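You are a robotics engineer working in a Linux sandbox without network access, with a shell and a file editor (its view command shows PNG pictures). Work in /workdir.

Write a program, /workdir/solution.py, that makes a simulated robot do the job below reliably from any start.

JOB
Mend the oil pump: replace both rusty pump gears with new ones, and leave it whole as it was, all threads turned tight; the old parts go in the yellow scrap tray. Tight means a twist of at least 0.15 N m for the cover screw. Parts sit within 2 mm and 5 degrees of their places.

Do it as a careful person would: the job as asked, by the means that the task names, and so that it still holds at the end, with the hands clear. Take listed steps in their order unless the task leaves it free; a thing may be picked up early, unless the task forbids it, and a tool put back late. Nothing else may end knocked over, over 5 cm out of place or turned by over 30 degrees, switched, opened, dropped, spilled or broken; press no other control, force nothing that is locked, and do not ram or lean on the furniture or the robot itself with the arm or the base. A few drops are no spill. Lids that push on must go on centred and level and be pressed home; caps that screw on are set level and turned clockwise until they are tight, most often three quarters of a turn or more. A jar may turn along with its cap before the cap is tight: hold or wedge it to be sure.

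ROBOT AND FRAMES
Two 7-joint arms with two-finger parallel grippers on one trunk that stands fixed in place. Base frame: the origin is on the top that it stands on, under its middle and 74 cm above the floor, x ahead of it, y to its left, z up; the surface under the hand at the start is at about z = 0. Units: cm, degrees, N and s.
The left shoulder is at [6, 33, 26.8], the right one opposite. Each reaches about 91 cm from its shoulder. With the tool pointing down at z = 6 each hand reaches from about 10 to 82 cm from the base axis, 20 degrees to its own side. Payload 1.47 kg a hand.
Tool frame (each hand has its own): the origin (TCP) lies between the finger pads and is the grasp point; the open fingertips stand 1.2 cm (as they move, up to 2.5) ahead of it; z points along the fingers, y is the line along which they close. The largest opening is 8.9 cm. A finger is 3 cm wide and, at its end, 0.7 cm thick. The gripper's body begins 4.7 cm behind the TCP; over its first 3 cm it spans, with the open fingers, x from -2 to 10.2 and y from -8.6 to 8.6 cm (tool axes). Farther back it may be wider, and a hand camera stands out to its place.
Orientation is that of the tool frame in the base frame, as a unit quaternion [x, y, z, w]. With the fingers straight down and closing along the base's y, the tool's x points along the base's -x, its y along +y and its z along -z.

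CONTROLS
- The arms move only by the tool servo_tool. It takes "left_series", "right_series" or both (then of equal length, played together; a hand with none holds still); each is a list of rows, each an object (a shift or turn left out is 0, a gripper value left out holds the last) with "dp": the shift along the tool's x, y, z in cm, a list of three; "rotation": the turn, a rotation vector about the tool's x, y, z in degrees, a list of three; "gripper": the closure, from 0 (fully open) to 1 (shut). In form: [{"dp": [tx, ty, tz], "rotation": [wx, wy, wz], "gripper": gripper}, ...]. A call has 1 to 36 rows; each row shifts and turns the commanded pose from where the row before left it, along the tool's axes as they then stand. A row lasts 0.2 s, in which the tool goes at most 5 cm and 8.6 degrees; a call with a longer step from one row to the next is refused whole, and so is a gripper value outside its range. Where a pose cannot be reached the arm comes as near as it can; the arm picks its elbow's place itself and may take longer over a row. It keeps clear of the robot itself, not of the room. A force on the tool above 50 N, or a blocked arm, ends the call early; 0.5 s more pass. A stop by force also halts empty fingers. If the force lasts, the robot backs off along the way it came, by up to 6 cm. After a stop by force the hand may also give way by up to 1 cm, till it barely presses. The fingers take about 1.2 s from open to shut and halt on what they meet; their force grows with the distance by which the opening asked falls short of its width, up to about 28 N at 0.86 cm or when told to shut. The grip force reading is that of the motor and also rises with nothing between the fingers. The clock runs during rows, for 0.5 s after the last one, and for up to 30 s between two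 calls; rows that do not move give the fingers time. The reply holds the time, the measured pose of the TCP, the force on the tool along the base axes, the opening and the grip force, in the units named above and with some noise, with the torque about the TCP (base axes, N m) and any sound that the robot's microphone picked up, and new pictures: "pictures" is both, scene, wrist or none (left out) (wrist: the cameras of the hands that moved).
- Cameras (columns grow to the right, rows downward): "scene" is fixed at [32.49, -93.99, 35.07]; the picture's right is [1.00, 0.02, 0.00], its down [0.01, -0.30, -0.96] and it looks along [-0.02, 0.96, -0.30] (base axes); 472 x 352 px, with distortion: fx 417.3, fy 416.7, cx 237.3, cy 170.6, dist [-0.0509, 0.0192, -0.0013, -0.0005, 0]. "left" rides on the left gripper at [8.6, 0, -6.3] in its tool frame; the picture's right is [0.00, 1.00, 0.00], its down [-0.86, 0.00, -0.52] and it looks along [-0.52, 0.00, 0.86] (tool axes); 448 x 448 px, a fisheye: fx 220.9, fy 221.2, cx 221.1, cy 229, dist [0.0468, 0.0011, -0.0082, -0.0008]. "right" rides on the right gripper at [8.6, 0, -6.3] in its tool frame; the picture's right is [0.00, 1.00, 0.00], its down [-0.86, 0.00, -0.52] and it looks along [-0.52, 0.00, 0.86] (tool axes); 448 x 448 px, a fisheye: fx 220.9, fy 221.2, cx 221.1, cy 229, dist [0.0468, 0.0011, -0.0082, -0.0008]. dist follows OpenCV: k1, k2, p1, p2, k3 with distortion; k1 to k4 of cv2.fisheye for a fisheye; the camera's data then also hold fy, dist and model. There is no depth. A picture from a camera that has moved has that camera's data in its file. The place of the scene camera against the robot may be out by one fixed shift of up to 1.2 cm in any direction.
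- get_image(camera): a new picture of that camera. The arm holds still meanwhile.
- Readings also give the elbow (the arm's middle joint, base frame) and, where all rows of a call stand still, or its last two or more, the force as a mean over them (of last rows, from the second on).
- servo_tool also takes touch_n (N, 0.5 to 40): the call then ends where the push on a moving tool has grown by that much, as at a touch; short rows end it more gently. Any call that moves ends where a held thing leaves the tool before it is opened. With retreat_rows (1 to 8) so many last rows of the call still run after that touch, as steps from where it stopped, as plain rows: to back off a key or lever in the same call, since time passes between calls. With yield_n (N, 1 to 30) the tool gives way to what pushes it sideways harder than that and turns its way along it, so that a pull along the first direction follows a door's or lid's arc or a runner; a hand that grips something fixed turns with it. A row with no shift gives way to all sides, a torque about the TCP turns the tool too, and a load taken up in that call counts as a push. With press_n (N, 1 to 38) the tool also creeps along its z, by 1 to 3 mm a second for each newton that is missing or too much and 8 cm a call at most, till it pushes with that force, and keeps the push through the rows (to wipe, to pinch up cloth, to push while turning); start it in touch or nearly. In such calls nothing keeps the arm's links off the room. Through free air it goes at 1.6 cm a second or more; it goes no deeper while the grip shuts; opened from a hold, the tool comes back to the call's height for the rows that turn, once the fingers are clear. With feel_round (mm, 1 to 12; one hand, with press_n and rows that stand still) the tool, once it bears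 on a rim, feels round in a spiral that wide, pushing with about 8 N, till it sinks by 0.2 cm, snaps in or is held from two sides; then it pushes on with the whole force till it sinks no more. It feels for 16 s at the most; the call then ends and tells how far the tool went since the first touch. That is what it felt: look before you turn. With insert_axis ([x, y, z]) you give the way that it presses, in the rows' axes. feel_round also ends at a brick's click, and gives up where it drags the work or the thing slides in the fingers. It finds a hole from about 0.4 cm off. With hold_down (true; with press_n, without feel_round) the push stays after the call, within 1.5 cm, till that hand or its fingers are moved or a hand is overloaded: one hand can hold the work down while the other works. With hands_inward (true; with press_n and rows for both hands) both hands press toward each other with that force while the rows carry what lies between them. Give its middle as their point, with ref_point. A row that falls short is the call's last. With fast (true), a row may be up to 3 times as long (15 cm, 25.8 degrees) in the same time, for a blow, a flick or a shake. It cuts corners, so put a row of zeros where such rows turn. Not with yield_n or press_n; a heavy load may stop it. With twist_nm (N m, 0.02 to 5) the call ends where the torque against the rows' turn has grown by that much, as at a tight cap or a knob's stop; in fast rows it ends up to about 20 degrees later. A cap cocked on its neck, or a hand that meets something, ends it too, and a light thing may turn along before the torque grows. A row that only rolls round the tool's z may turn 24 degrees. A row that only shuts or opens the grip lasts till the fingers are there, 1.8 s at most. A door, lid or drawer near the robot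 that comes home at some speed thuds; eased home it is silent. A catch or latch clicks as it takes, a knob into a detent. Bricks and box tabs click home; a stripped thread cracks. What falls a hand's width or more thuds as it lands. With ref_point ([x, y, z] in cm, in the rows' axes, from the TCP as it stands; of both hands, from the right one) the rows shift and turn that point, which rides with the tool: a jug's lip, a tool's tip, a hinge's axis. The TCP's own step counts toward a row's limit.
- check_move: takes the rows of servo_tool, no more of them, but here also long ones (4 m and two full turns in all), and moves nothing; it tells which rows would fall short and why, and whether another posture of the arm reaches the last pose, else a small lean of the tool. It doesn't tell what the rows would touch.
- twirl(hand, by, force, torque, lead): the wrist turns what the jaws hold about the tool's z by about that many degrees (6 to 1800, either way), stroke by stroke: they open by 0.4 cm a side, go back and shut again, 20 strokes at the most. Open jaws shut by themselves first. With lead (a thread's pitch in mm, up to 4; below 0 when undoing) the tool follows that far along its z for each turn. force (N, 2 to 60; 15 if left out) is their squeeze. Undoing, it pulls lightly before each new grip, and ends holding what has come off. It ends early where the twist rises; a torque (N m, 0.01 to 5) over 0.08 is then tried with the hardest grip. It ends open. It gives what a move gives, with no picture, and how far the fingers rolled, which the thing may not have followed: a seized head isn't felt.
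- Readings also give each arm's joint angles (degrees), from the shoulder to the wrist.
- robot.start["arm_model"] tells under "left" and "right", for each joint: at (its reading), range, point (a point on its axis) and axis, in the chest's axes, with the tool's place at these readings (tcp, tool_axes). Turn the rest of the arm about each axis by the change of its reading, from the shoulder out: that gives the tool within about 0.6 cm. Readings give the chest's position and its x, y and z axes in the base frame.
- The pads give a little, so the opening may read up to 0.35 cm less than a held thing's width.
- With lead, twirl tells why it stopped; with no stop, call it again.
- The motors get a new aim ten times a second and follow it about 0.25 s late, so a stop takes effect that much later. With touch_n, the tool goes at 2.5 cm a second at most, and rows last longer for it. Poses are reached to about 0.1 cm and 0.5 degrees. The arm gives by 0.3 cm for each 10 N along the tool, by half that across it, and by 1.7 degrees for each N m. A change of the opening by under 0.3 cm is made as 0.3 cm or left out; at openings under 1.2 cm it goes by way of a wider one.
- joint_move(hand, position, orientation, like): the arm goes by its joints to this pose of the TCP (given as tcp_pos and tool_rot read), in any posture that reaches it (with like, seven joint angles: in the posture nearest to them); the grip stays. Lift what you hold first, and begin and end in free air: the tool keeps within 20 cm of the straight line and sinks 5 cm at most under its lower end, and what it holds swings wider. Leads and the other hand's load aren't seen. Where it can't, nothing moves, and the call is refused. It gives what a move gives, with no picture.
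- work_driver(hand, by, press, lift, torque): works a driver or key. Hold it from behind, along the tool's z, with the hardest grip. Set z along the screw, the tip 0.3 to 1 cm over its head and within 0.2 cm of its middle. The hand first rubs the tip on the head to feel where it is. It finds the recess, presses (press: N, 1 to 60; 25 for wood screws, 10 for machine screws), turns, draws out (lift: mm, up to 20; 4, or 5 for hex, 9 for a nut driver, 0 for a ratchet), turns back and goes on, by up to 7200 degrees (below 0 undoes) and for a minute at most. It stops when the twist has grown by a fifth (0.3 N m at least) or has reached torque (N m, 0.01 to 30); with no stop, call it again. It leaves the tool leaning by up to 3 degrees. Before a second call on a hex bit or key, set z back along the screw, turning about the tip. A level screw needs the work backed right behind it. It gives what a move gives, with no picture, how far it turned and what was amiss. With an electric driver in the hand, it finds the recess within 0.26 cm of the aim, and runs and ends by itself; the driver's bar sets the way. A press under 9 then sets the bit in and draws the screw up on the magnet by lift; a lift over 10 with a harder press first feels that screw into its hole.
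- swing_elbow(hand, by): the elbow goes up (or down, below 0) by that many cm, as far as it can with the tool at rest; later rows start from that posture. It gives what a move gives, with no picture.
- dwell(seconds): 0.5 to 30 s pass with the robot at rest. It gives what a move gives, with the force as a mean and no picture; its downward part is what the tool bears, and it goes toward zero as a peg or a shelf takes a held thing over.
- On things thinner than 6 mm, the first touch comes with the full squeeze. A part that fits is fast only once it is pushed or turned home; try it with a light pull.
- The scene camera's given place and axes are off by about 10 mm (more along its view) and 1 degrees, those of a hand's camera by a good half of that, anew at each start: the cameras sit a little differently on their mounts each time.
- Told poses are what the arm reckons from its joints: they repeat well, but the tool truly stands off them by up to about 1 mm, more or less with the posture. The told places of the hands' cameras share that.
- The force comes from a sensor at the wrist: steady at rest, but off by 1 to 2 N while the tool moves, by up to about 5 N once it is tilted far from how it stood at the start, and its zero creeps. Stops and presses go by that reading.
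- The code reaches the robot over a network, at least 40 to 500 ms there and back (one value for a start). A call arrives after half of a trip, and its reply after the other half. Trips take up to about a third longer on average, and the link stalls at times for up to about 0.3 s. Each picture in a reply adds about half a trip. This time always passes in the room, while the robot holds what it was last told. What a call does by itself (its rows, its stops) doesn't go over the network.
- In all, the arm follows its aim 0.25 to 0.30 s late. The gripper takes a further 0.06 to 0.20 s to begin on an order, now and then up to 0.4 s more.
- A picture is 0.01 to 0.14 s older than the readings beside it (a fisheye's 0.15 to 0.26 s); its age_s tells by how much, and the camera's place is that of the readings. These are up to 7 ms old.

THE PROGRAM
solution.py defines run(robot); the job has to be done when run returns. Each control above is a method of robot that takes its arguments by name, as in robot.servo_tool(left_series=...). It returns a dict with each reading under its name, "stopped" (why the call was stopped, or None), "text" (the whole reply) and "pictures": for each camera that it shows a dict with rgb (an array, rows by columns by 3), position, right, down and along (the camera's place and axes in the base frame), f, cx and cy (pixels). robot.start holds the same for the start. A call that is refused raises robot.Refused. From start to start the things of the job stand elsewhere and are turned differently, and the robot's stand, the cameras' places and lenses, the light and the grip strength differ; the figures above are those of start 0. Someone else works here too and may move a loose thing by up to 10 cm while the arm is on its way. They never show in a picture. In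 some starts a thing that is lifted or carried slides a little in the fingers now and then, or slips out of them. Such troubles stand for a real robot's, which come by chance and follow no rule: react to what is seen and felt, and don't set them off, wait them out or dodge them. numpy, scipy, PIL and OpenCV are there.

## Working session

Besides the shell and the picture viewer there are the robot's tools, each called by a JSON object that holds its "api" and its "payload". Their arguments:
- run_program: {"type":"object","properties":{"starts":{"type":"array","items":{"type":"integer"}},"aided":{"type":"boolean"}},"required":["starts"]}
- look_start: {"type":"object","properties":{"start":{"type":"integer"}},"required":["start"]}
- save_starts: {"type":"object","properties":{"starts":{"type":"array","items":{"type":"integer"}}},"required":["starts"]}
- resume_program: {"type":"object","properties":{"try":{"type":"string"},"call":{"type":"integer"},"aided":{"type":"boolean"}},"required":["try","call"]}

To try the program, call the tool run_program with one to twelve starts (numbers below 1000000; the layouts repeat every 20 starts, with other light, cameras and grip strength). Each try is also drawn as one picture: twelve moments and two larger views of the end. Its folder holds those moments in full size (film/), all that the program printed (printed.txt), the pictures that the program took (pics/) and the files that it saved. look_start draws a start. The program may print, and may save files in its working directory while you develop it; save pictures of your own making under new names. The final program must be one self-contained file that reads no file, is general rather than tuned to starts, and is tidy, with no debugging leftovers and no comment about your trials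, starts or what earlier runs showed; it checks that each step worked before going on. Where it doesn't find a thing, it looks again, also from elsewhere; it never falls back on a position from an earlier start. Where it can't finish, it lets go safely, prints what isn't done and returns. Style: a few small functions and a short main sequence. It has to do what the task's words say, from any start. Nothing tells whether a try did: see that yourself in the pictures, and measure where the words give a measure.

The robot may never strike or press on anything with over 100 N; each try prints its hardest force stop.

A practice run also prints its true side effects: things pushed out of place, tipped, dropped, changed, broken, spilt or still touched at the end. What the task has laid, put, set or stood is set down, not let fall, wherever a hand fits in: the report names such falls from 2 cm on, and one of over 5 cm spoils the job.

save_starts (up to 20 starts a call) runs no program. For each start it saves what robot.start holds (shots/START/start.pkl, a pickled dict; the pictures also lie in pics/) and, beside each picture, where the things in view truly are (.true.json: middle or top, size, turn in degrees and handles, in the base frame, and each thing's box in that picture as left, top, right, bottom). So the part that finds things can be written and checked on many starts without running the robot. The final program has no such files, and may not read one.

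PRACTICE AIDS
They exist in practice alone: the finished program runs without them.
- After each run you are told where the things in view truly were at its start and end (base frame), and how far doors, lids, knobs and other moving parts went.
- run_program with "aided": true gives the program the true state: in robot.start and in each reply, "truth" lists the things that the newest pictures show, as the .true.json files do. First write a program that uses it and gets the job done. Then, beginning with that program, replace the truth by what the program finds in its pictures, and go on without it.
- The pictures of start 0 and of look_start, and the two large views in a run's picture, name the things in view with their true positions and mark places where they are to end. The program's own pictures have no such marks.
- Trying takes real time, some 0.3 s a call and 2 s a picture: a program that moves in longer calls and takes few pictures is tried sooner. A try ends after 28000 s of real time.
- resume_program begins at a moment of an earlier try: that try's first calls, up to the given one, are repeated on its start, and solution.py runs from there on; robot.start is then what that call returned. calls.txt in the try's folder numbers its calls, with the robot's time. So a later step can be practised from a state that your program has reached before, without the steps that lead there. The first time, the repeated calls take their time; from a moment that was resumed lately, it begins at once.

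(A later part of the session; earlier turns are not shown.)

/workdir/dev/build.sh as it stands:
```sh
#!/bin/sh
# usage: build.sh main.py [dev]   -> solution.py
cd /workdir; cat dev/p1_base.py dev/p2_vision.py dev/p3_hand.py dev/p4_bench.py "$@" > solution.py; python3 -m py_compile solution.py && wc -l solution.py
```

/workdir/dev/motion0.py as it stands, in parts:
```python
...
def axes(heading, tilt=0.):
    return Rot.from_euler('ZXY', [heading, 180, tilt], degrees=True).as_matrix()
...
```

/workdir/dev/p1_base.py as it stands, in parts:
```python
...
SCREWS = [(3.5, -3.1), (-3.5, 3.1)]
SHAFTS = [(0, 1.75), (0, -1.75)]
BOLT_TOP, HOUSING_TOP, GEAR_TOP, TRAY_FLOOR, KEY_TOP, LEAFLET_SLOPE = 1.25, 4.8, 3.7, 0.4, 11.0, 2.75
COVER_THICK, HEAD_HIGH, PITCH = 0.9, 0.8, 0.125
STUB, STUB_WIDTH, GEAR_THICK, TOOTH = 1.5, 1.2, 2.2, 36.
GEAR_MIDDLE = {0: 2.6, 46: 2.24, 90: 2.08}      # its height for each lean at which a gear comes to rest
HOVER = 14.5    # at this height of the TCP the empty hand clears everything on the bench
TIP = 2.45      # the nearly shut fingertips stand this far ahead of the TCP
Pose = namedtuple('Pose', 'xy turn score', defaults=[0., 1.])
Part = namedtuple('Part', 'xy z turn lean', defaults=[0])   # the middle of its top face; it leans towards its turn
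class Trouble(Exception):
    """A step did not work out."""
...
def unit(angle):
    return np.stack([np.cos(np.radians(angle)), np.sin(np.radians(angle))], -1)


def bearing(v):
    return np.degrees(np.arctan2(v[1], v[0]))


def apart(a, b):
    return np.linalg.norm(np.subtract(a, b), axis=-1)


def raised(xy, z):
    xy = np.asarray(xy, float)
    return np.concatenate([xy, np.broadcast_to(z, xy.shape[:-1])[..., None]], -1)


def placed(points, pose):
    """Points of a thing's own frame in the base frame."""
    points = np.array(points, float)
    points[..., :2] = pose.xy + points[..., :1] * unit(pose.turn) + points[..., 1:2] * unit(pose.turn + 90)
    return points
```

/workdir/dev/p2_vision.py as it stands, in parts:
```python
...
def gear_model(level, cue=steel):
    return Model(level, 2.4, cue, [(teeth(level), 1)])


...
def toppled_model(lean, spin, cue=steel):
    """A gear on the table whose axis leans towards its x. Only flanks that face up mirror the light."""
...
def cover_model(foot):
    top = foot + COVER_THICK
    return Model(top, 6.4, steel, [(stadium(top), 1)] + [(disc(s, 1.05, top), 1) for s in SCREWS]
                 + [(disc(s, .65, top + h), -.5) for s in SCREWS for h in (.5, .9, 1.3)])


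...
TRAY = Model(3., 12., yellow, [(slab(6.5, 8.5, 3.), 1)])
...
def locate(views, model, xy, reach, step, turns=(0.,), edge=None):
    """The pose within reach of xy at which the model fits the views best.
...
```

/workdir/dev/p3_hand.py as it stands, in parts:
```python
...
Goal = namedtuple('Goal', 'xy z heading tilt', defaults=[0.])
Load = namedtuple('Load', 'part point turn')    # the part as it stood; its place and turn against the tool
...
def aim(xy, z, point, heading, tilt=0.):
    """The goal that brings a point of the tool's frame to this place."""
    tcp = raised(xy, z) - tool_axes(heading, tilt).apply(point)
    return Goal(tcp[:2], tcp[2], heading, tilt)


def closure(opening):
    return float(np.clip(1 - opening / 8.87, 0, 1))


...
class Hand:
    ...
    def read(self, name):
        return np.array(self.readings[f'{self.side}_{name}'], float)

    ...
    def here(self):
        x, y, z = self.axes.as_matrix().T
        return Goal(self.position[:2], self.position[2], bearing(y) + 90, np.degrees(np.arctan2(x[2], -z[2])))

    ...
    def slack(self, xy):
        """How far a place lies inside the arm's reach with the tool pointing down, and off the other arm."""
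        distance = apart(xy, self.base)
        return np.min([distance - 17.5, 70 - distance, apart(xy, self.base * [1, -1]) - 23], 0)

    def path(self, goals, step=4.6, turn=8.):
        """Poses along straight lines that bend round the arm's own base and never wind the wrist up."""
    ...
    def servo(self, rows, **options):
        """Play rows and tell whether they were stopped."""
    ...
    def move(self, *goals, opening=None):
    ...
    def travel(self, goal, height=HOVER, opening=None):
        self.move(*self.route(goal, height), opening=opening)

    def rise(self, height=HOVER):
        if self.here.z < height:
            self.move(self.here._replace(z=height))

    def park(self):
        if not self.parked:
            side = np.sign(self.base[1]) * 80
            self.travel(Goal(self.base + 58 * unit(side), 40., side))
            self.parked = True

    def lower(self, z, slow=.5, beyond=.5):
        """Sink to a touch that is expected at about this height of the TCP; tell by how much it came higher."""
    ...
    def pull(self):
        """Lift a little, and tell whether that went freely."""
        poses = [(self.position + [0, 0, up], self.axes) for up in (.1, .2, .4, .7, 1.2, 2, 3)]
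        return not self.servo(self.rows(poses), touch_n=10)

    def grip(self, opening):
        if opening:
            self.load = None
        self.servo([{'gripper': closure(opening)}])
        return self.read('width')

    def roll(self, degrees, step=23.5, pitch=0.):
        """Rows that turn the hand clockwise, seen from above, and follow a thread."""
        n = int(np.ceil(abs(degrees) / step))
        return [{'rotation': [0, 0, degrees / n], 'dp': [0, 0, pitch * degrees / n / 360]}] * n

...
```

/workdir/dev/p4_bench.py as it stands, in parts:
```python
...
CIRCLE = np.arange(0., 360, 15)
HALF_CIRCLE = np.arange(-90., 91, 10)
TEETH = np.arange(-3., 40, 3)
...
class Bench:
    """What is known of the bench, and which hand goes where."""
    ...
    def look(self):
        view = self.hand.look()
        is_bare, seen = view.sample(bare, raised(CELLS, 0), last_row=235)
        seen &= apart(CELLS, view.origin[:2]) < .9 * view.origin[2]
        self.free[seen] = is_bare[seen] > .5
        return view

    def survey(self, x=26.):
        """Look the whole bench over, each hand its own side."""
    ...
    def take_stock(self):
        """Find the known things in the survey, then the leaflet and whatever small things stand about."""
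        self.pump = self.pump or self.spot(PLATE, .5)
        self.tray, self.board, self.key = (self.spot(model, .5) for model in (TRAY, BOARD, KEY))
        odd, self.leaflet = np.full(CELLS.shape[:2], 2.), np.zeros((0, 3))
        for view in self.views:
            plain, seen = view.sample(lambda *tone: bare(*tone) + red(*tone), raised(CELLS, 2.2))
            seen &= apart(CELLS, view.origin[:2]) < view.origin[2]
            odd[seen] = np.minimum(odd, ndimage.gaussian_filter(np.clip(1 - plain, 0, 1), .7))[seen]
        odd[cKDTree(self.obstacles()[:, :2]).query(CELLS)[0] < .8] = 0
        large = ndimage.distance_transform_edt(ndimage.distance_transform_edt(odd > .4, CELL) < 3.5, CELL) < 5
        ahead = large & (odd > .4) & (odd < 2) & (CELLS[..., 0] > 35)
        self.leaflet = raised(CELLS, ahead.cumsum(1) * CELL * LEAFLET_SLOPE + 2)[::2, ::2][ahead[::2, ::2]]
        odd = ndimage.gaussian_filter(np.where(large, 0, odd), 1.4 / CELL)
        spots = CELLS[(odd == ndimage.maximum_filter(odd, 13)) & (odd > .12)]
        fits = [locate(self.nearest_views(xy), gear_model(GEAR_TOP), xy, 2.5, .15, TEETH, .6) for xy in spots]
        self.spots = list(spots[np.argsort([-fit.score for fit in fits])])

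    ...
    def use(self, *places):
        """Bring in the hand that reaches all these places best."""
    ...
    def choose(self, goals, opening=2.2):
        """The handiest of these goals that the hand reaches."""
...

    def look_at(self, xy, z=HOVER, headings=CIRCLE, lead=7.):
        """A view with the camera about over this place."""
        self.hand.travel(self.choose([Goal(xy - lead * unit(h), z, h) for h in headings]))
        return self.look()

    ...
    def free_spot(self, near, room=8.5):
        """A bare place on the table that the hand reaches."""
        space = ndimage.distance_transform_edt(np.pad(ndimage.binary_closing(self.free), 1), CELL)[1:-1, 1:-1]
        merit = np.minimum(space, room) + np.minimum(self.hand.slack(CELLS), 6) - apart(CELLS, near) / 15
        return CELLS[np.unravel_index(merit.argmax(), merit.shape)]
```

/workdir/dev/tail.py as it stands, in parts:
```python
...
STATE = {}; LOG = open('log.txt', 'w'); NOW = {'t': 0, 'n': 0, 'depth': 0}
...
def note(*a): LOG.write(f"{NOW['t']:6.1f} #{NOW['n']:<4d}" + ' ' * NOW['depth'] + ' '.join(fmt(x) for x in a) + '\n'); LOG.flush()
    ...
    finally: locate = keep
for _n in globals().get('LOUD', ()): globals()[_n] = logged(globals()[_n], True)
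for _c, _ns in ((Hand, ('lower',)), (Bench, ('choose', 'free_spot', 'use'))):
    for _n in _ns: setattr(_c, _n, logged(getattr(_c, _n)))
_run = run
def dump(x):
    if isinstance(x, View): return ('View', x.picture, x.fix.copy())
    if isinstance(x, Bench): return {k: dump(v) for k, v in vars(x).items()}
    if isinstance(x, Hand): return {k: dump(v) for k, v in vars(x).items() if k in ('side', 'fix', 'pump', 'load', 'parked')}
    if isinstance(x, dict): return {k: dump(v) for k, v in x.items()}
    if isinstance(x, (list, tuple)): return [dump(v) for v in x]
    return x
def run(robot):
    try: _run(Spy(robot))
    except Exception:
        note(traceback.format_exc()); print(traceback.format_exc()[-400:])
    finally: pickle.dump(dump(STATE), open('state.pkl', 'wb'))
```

View /workdir/v/a.png

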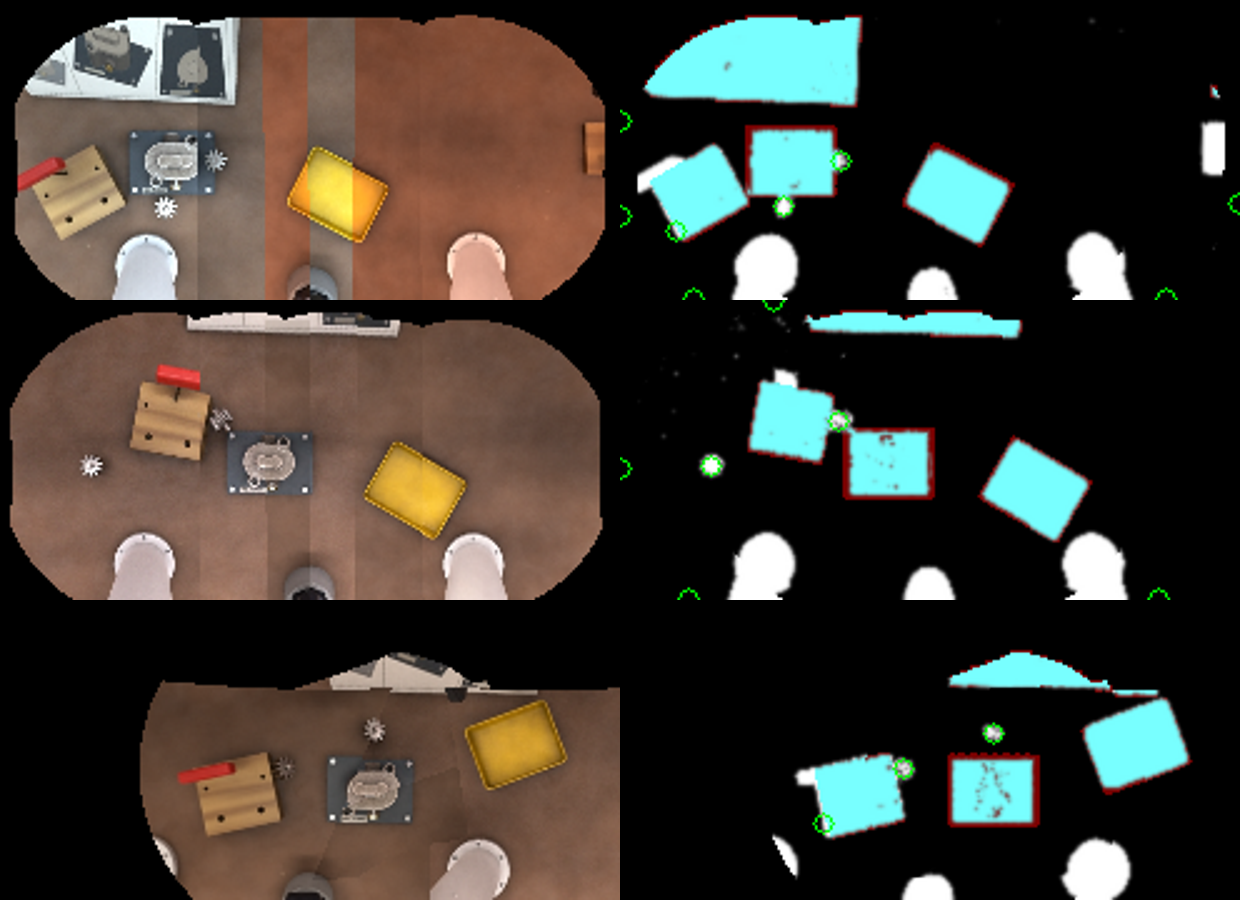

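```bash
cd /workdir && sed -i 's/np.where(large, 0, odd)/np.where(large | (odd > 1), 0, odd)/' dev/p4_bench.py && cat > dev/p5_job.py <<'E'


# ---------------------------------------------------------------- handling

GRIP_WIDTH, KEY_WIDTH, KEY_GRIP, KEY_LENGTH = 2.1, 1.8, 11.6, 11.2
PHASES = (18., 0.)      # the turns at which the left and the right gear mesh
NUDGES = [(0, 0), *.13 * unit(np.arange(0, 360, 60)), *.27 * unit(np.arange(15, 360, 36))]


def take(bench, part, goal, width, spare=1.1, rest=True):
    """Grip a part and lift it. With the fingertips resting on its top face it hangs level."""
    hand = bench.hand
    hand.travel(goal._replace(z=max(HOVER, goal.z + 3)), opening=width + spare)
    if abs(hand.lower(goal.z, beyond=.5 * rest)) < .4 and abs(hand.grip(0) - width) < .3:
        point = hand.axes.inv().apply(raised(part.xy, part.z) - hand.read('tcp_pos')) * [1, 0, 1]
        hand.load = Load(part, point, part.turn - hand.here.heading)
        if hand.pull():
            return
        hand.lower(goal.z)
    hand.grip(width + spare)
    raise Trouble('a part could not be picked up')


def release(hand):
    hand.grip(hand.read('width') + 1.1)
    hand.rise()


def set_down(bench, xy, z, tilt=0.):
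    """Stand the held part at this place, in whatever turn is handy, and tell how it stands."""
    hand = bench.hand
    load = hand.load
    goal = bench.choose([aim(xy, z, load.point, heading, tilt) for heading in CIRCLE])
    hand.travel(goal._replace(z=HOVER))
    if hand.lower(goal.z, beyond=1.) > 1.:
        raise Trouble('something is in the way')
    release(hand)
    return Pose(xy, goal.heading + load.turn)


def seat(bench, xy, z, turns, depth):
    """Lower the held part into its place, trying a little to each side where it catches."""
    hand = bench.hand
    goal = bench.choose([aim(xy, z, hand.load.point, turn - hand.load.turn) for turn in turns])
    hand.travel(goal._replace(z=HOVER))
    for nudge in NUDGES:
        hand.move(goal._replace(xy=goal.xy + nudge, z=min(hand.here.z + .3, HOVER)))
        if hand.lower(goal.z, slow=depth) < .35:
            return release(hand)
    raise Trouble('a part would not go into its place')


def clear_spot(bench):
    """A bare place near the pump, checked with a fresh look."""
    for _ in range(4):
        xy = bench.free_spot(bench.pump.xy)
        bench.look_at(xy, 20)
        if apart(xy, bench.free_spot(bench.pump.xy)) < 2.5:
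            break
    return bench.free_spot(bench.pump.xy)


def two_views(bench, xy, z=HOVER, lead=5.):
    """Views of a place from two sides."""
    first = bench.look_at(xy, z, lead=lead)
    return [first, bench.look_at(xy, z, bench.hand.here.heading + np.arange(105, 256, 15), lead)]


def refind(bench, model, pose, z):
    """A large thing's pose now; it may have been moved."""
    for reach in (12, 3):
        view = bench.look_at(pose.xy, z)
        rough = locate([view], model, pose.xy, reach, .3, pose.turn + HALF_CIRCLE)
        shift, pose = apart(rough.xy, pose.xy), rough
        if shift < 2.5:
            break
    if pose.score < .35:
        raise Trouble('a thing was not found where it had been')
    return pose


# ---------------------------------------------------------------- screws and cover

def over_screw(bench, screw, swing):
    """Bring the open fingers down round a screw's head."""
    hand = bench.hand
    xy = placed(screw, hand.pump)
    z = HOUSING_TOP + COVER_THICK + TIP + .2
    hand.travel(Goal(xy, HOVER, bearing(xy - hand.base) + swing), opening=2.2)
    if hand.lower(z, slow=1.4, beyond=0) > .3:
        raise Trouble('the fingers did not get round a screw')


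def stroke(hand, degrees, **limit):
    """Turn the head between the fingers, let go and turn back. Tell whether the twist reached the limit."""
    start, sense = hand.wrist, np.sign(degrees)
    if abs(hand.grip(0) - 1.3) > .3:
        hand.grip(2.2)
        raise Trouble('there is no screw between the fingers')
    tight = hand.servo(hand.roll(degrees, pitch=PITCH), **limit)
    turned = sense * ((sense * (start - hand.here.heading + bearing(hand.here.xy - hand.base)) + 30) % 360 - 30)
    hand.servo([{'gripper': closure(2.2)}] + hand.roll(-turned, pitch=PITCH))
    return tight


def undo_screws(bench):
    hand = bench.use(bench.pump.xy)
    for screw in SCREWS:
        over_screw(bench, screw, -140)
        for _ in range(6):
            stroke(hand, -280)


def lift_cover(bench):
    """Undo the screws and put the cover aside with them still in their holes."""
    hand = bench.use(bench.pump.xy)
    spot = clear_spot(bench)
    undo_screws(bench)
    take_cover(bench, hand.pump, HOUSING_TOP)
    bench.cover = set_down(bench, spot, COVER_THICK)


def take_cover(bench, pose, foot):
    part = Part(pose.xy, foot + COVER_THICK, pose.turn)
    goals = [aim(part.xy, part.z, (0, 0, TIP), pose.turn + side) for side in (-90, 90)]
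    take(bench, part, bench.choose(goals, 3.2), GRIP_WIDTH)


def fit_cover(bench):
    hand = bench.use(bench.pump.xy, bench.cover.xy)
    rough = refind(bench, cover_model(0), bench.cover, 20)
    bench.cover = locate(two_views(bench, rough.xy), cover_model(0), rough.xy, .8, .05, rough.turn + np.arange(-8, 9, 2), .6)
    take_cover(bench, bench.cover, 0)
    seat(bench, hand.pump.xy, HOUSING_TOP + COVER_THICK, [hand.pump.turn], 2.)
    bench.cover = None


def run_in(bench, screw):
    """Screw in with the fingers, and tell whether that made it tight."""
    hand = bench.hand
    over_screw(bench, screw, 140)
    for _ in range(7):
        if stroke(hand, 280, twist_nm=.1):
            break
    reached = 0
    for torque in (.14, .18, .21, .24, .28):
        hand.grip(0)
        if not hand.servo(hand.roll(40, 3), twist_nm=torque):
            break
        reached = torque
        hand.grip(2.2)
    hand.grip(2.2)
    hand.rise()
    return reached


def tighten_screws(bench):
    bench.use(bench.pump.xy)
    print('finger torque', [run_in(bench, screw) for screw in SCREWS])


# ---------------------------------------------------------------- gears

def scrap_gear(bench, index):
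    hand = bench.use(bench.pump.xy, bench.tray.xy)
    bench.tray = refind(bench, TRAY, bench.tray, 24)
    gear = Part(placed(SHAFTS[index], hand.pump), HOUSING_TOP, 0)
    bench.look_at(gear.xy)
    take(bench, gear, bench.choose([stub_grip(gear, heading) for heading in CIRCLE]), STUB_WIDTH)
    set_down(bench, placed(2 * np.array(SHAFTS[index]), bench.tray), TRAY_FLOOR + GEAR_TOP)


def stub_grip(gear, heading, tilt=0.):
    """Where the hand grips the upper stub, with the fingers' lowest edge just at the gear's face."""
    slant = np.radians(tilt + gear.lean * np.cos(np.radians(heading - gear.turn)))
    sin, cos = abs(np.sin(slant)), np.cos(slant)
    along, gap = 1.5 - 2.1 * sin, .2 * bool(gear.lean or tilt)
    point = np.sign(slant) * (along * cos - 1.5 - gap * sin), 0, TIP + along * sin + gap * cos
    return aim(gear.xy, gear.z, point, heading, tilt)


def gear_at(middle, lean, turn):
    up = GEAR_THICK / 2 * unit(90 - lean)
    return Part(middle + up[0] * unit(turn), GEAR_MIDDLE[lean] + up[1], turn, lean)


def inspect(bench, xy):
    """The gear that stands or lies on the table near this place, if there is one."""
    views = two_views(bench, xy)
    rough = locate(views, gear_model(GEAR_TOP), xy, 3, .15, TEETH, .6)
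    pose = locate(views, gear_model(GEAR_TOP), rough.xy, .4, .05, TEETH, .5)
    if pose.score > .65:
        return gear_at(pose.xy, 0, pose.turn)
    fits = [(locate(views, toppled_model(lean, spin), xy, 3, .15, np.arange(0, turns, 8.), .7), lean)
            for lean, turns in ((46, 368), (90, 188)) for spin in (0, 12, 24)]
    pose, lean = max(fits, key=lambda fit: fit[0].score)
    return gear_at(pose.xy, lean, pose.turn) if pose.score > .3 else None


def find_gear(bench):
    for _ in range(2):
        while bench.spots:
            xy = bench.spots.pop(0)
            with suppress(Trouble):
                bench.use(xy, bench.pump.xy)
                if bench.hand.slack(xy) < 0:
                    bench.use(xy)
                gear = inspect(bench, xy)
                if gear:
                    return gear
        bench.survey()
        bench.take_stock()
    raise Trouble('no new gear was found')


def shift_gear(bench, gear):
    """Take a toppled or awkwardly placed gear to a clear spot, raising it by half a right angle at most."""
    hand, lean = bench.hand, 46 * (gear.lean > 46)
    spot = clear_spot(bench)
    if gear.lean == 90:
        ends = [gear, gear._replace(xy=gear.xy - GEAR_THICK * unit(gear.turn), turn=gear.turn + 180)]
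        options = [(end, stub_grip(end, end.turn, tilt), tilt + 44) for end in ends for tilt in (0, -10)]
    elif gear.lean:
        options = [(gear, stub_grip(gear, gear.turn + 180, tilt), tilt - 46) for tilt in (46, 30)]
        options += [(gear, stub_grip(gear, gear.turn, tilt), tilt + 46) for tilt in (0, -10)]
    else:
        outward = bearing(gear.xy - hand.base)
        options = [(gear, stub_grip(gear, outward + swing, -12), -12) for swing in (0, -30, 30)]
    goal = bench.choose([goal for _, goal, _ in options], 3.2)
    gear, _, tilt = next(option for option in options if option[1] is goal)
    take(bench, gear, goal, STUB_WIDTH, spare=2., rest=False)
    bench.spots.insert(0, set_down(bench, spot, gear_at(spot, lean, 0).z, tilt).xy)


def fit_gear(bench, index):
    for _ in range(4):
        gear = find_gear(bench)
        hand = bench.hand
        if not gear.lean and min(hand.slack(gear.xy), hand.slack(bench.pump.xy)) > 0:
            break
        shift_gear(bench, gear)
    else:
        raise Trouble('a new gear would not stand up')
    take(bench, gear, bench.choose([stub_grip(gear, heading) for heading in CIRCLE]), STUB_WIDTH)
    turns = hand.pump.turn + PHASES[index] + np.arange(0, 360, TOOTH)
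    seat(bench, placed(SHAFTS[index], hand.pump), HOUSING_TOP, turns, 2.6)
    bench.look_at(hand.pump.xy)


# ---------------------------------------------------------------- the job

def find_parts(bench):
    bench.survey()
    bench.take_stock()
    if not (bench.pump and bench.tray):
        raise Trouble('the pump or the tray was not seen')


def persist(bench, step, *arguments):
    for tries_left in (2, 1, 0):
        try:
            return step(bench, *arguments)
        except Trouble as trouble:
            print(f'{step.__name__}: {trouble}')
            if not tries_left or bench.hand.load or isinstance(trouble, Slipped):
                bench.hand.rise()
                bench.look()
                raise


def run(robot):
    bench = Bench(robot)
    steps = [(find_parts,), (lift_cover,), (scrap_gear, 0), (scrap_gear, 1), (fit_gear, 0), (fit_gear, 1),
             (fit_cover,), (tighten_screws,)]
    with suppress(Trouble):
        for step in steps:
            persist(bench, *step)
        bench.look_at(bench.pump.xy)
        bench.hand.park()
E
python3 - <<'E'
p=open('/workdir/dev/tail.py').read()
p=p.replace("for _n in globals().get('LOUD', ()):","for _n in [n for n in ('take','set_down','seat','clear_spot','refind','over_screw','lift_cover','fit_cover','run_in','scrap_gear','inspect','find_gear','shift_gear','fit_gear','find_parts') if n in globals()]:")
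p=p.replace("_run = run\n","""_run = run
_binit = Bench.__init__
def _bi(s, robot): _binit(s, robot); STATE['bench'] = s
Bench.__init__ = _bi
_hl = Hand.look
def _look(s):
    v = _hl(s); STATE.setdefault('views', []).append((NOW['n'], s.side, v)); return v
Hand.look = _look
_ts = Bench.take_stock
def _stock(s):
    global locate
    keep = locate; locate = getattr(keep, '__wrapped__', keep)
    try: _ts(s)
    finally: locate = keep
    note('STOCK', s.pump, s.tray, s.board, s.key, *s.spots)
Bench.take_stock = _stock
""")
p=p.replace("    finally: pickle.dump","    finally: print('t', NOW['t'], 'calls', NOW['n']); pickle.dump")
open('/workdir/dev/tail.py','w').write(p)
E
dev/build.sh dev/p5_job.py dev/tail.py
```

```text
971 solution.py
```

```bash
cd /workdir && python3 - <<'E'
p=open('dev/p5_job.py').read()
p=p.replace("    start, sense = hand.wrist, np.sign(degrees)\n","    start = hand.wrist\n")
p=p.replace("    turned = sense * ((sense * (start - hand.here.heading + bearing(hand.here.xy - hand.base)) + 30) % 360 - 30)\n    hand.servo([{'gripper': closure(2.2)}] + hand.roll(-turned, pitch=PITCH))","    hand.servo([{'gripper': closure(2.2)}] + hand.roll(hand.wrist - start, pitch=PITCH))")
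p=p.replace("""    hand.travel(goal._replace(z=HOVER))
    if hand.lower(goal.z, beyond=1.)""","""    bench.carry(goal)
    if hand.lower(goal.z, beyond=1.)""")
p=p.replace("""    hand.travel(goal._replace(z=HOVER))
    for nudge in NUDGES:
        hand.move(goal._replace(xy=goal.xy + nudge, z=min(hand.here.z + .3, HOVER)))
        if hand.lower(goal.z, slow=depth) < .35:
            return release(hand)
    raise""","""    bench.carry(goal)
    for nudge in NUDGES:
        if hand.lower(goal.z, slow=depth) < .35:
            return release(hand)
        hand.move(hand.here._replace(z=hand.here.z + .3), goal._replace(xy=goal.xy + nudge, z=hand.here.z + .3))
    raise""")
p=p.replace("NUDGES = [(0, 0), *.13","NUDGES = [*.13")
open('dev/p5_job.py','w').write(p)
p=open('dev/p4_bench.py').read()
p=p.replace('''    def look_at(''','''    def carry(self, goal):
        """Bring the load over the goal, low unless the key stands in the way."""
        way = [position[:2] for position, _ in self.hand.path([goal])] + [goal.xy]
        past_key = self.key is not None and apart(way, self.key.xy).min() < 11
        self.hand.travel(goal._replace(z=HOVER), HOVER + 4 * past_key)

    def look_at(''')
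open('dev/p4_bench.py','w').write(p)
p=open('dev/p3_hand.py').read()
p=p.replace("n = int(np.ceil(abs(degrees) / step))\n","n = int(abs(degrees) / step) + 1\n")
open('dev/p3_hand.py','w').write(p)
E
dev/build.sh dev/p5_job.py dev/tail.py
```

```text
976 solution.py
```

{"api": "run_program", "payload": {"starts": [4,11,9,2], "aided": true}}

```text
start 4: the program ran to its end; ended at 505 s after 237 calls; force stops 0; side effects: none; picture: runs/019_start4/film.png
truly, at the start (base frame, cm): new pump gear middle [38.8, -7.2, 2.6], turned 97.0 degrees; new pump gear middle [32.1, -1.4, 2.6], turned 52.0 degrees; pump cover middle [27.2, -12.0, 6.1], turned -90.0 degrees; cover screw middle [23.7, -8.9, 5.4], turned -90.0 degrees; cover screw middle [30.7, -15.1, 5.4], turned -90.0 degrees; yellow scrap tray top [40.8, -42.1, 0.4], turned -109.0 degrees; red hex key middle [24.6, 10.8, 5.7], turned -111.0 degrees; yellow scrap tray middle [40.8, -42.1, 1.5], turned -109.0 degrees; leaflet middle [62.1, -22.5, 13.3], turned -89.0 degrees; gear board middle [20.6, 12.3, 1.6], turned -111.0 degrees
truly, at the end (base frame, cm): new pump gear middle [27.2, -13.8, 3.7], turned 109.0 degrees; new pump gear middle [27.2, -10.2, 3.7], turned 53.0 degrees; pump cover middle [27.2, -12.0, 6.1], turned -90.0 degrees; cover screw middle [23.7, -8.9, 5.8], turned 0.0 degrees; cover screw middle [30.7, -15.1, 5.7], turned -152.0 degrees; rusty pump gear middle [42.0, -38.8, 3.0], turned -150.0 degrees; rusty pump gear middle [39.7, -45.4, 3.0], turned -132.0 degrees; gudgeon pin middle [27.7, -102.0, 3.8], turned -90.0 degrees; pin board middle [30.5, -102.0, 2.4], turned -90.0 degrees; connecting rod middle [36.0, -113.0, 8.0], turned -90.0 degrees
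finger torque [0, 0]
t 504.9 calls 237

start 11: the program ran to its end; ended at 552 s after 274 calls; force stops 0; side effects: none; picture: runs/019_start11/film.png
truly, at the start (base frame, cm): new pump gear middle [26.2, 4.9, 2.2], turned -29.0 degrees; new pump gear middle [33.5, -12.3, 2.6], turned 78.0 degrees; pump cover middle [22.2, -12.0, 6.1], turned -90.0 degrees; cover screw middle [18.7, -8.9, 5.4], turned -90.0 degrees; cover screw middle [25.7, -15.1, 5.4], turned -90.0 degrees; yellow scrap tray top [31.6, -40.9, 0.4], turned -70.0 degrees; leaflet middle [52.8, -24.5, 13.3], turned -92.0 degrees; yellow scrap tray middle [31.6, -40.9, 1.5], turned -70.0 degrees; red hex key middle [25.4, 14.2, 5.7], turned -78.0 degrees; gear board middle [21.3, 13.3, 1.6], turned -78.0 degrees
truly, at the end (base frame, cm): new pump gear middle [22.2, -13.8, 3.7], turned -36.0 degrees; new pump gear middle [22.2, -10.2, 3.7], turned 90.0 degrees; pump cover middle [22.2, -11.9, 6.1], turned -90.0 degrees; cover screw middle [18.7, -8.9, 5.8], turned -10.0 degrees; cover screw middle [25.7, -15.1, 5.4], turned 143.0 degrees; rusty pump gear middle [30.3, -37.5, 3.0], turned -150.0 degrees; rusty pump gear middle [32.7, -44.4, 3.0], turned -147.0 degrees; yellow scrap tray top [31.6, -40.9, 0.4], turned -70.0 degrees; gudgeon pin middle [22.7, -102.0, 3.8], turned -90.0 degrees; connecting rod middle [31.0, -113.0, 8.0], turned -90.0 degrees; pin board middle [25.5, -102.0, 2.4], turned -90.0 degrees
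finger torque [0.14, 0]
t 552.1 calls 274

start 9: the program ran to its end; ended at 218 s after 105 calls; force stops 0; side effects: none; picture: runs/019_start9/film.png
truly, at the start (base frame, cm): new pump gear middle [35.6, 17.4, 2.1], turned -53.0 degrees; new pump gear middle [26.5, 42.8, 2.6], turned 31.0 degrees; pump cover middle [27.2, 8.0, 6.1], turned -90.0 degrees; cover screw middle [23.7, 11.1, 5.4], turned -90.0 degrees; cover screw middle [30.7, 4.9, 5.4], turned -90.0 degrees; yellow scrap tray top [21.9, -21.3, 0.4], turned -120.0 degrees; leaflet middle [64.5, 2.6, 13.3], turned -92.0 degrees; red hex key middle [39.2, 26.7, 5.7], turned -101.0 degrees; gear board middle [35.1, 27.5, 1.6], turned -101.0 degrees
truly, at the end (base frame, cm): new pump gear middle [35.8, 17.6, 2.1], turned -52.0 degrees; new pump gear middle [26.5, 42.8, 2.6], turned 31.0 degrees; pump cover middle [32.8, 15.0, 3.4], turned 8.0 degrees; cover screw middle [33.0, 22.9, 3.8], turned -79.0 degrees; cover screw middle [41.0, 12.4, 0.6], turned 86.0 degrees; rusty pump gear middle [27.2, 9.8, 3.7], turned -90.0 degrees; rusty pump gear middle [27.2, 6.2, 3.7], turned -72.0 degrees; yellow scrap tray top [21.9, -21.3, 0.4], turned -120.0 degrees; red hex key middle [39.2, 26.7, 5.7], turned -101.0 degrees; gear board middle [35.1, 27.5, 1.6], turned -101.0 degrees; leaflet middle [64.5, 2.6, 13.3], turned -92.0 degrees; yellow scrap tray middle [21.9, -21.3, 1.5], turned -120.0 degrees
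lift_cover: a part slipped out of the fingers
t 217.4 calls 105

start 2: the program ran to its end; ended at 284 s after 142 calls; force stops 0; side effects: none; picture: runs/019_start2/film.png
truly, at the start (base frame, cm): new pump gear middle [18.6, 29.2, 2.6], turned -150.0 degrees; new pump gear middle [27.5, 18.7, 2.6], turned -151.0 degrees; pump cover middle [27.2, 28.0, 6.1], turned -90.0 degrees; cover screw middle [23.7, 31.1, 5.4], turned -90.0 degrees; cover screw middle [30.7, 24.9, 5.4], turned -90.0 degrees; yellow scrap tray top [20.9, -5.4, 0.4], turned -118.0 degrees; red hex key middle [25.2, 48.0, 5.7], turned -62.0 degrees; leaflet middle [50.0, 35.6, 13.3], turned -93.0 degrees; gear board middle [21.5, 46.0, 1.6], turned -62.0 degrees; yellow scrap tray middle [20.9, -5.4, 1.5], turned -118.0 degrees
truly, at the end (base frame, cm): new pump gear middle [18.6, 29.2, 2.6], turned -150.0 degrees; new pump gear middle [27.5, 18.7, 2.6], turned -151.0 degrees; pump cover middle [32.1, 10.5, 1.3], turned -120.0 degrees; cover screw middle [30.7, 15.0, 1.1], turned 118.0 degrees; cover screw middle [33.6, 6.1, 1.1], turned 118.0 degrees; rusty pump gear middle [22.8, -2.3, 3.0], turned -150.0 degrees; rusty pump gear middle [27.3, 28.8, 4.8], turned -9.0 degrees; yellow scrap tray top [20.9, -5.4, 0.4], turned -118.0 degrees; yellow scrap tray middle [20.9, -5.4, 1.5], turned -118.0 degrees; leaflet middle [50.0, 35.6, 13.3], turned -93.0 degrees; red hex key middle [25.2, 48.0, 5.7], turned -62.0 degrees; gear board middle [21.5, 46.0, 1.6], turned -62.0 degrees; connecting rod middle [36.0, -73.0, 8.0], turned -90.0 degrees; new piston middle [24.0, -75.5, 2.4], turned -66.0 degrees; rod rack middle [36.0, -73.0, 5.1], turned -90.0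 degrees
scrap_gear: a part slipped out of the fingers
t 283.5 calls 142
```

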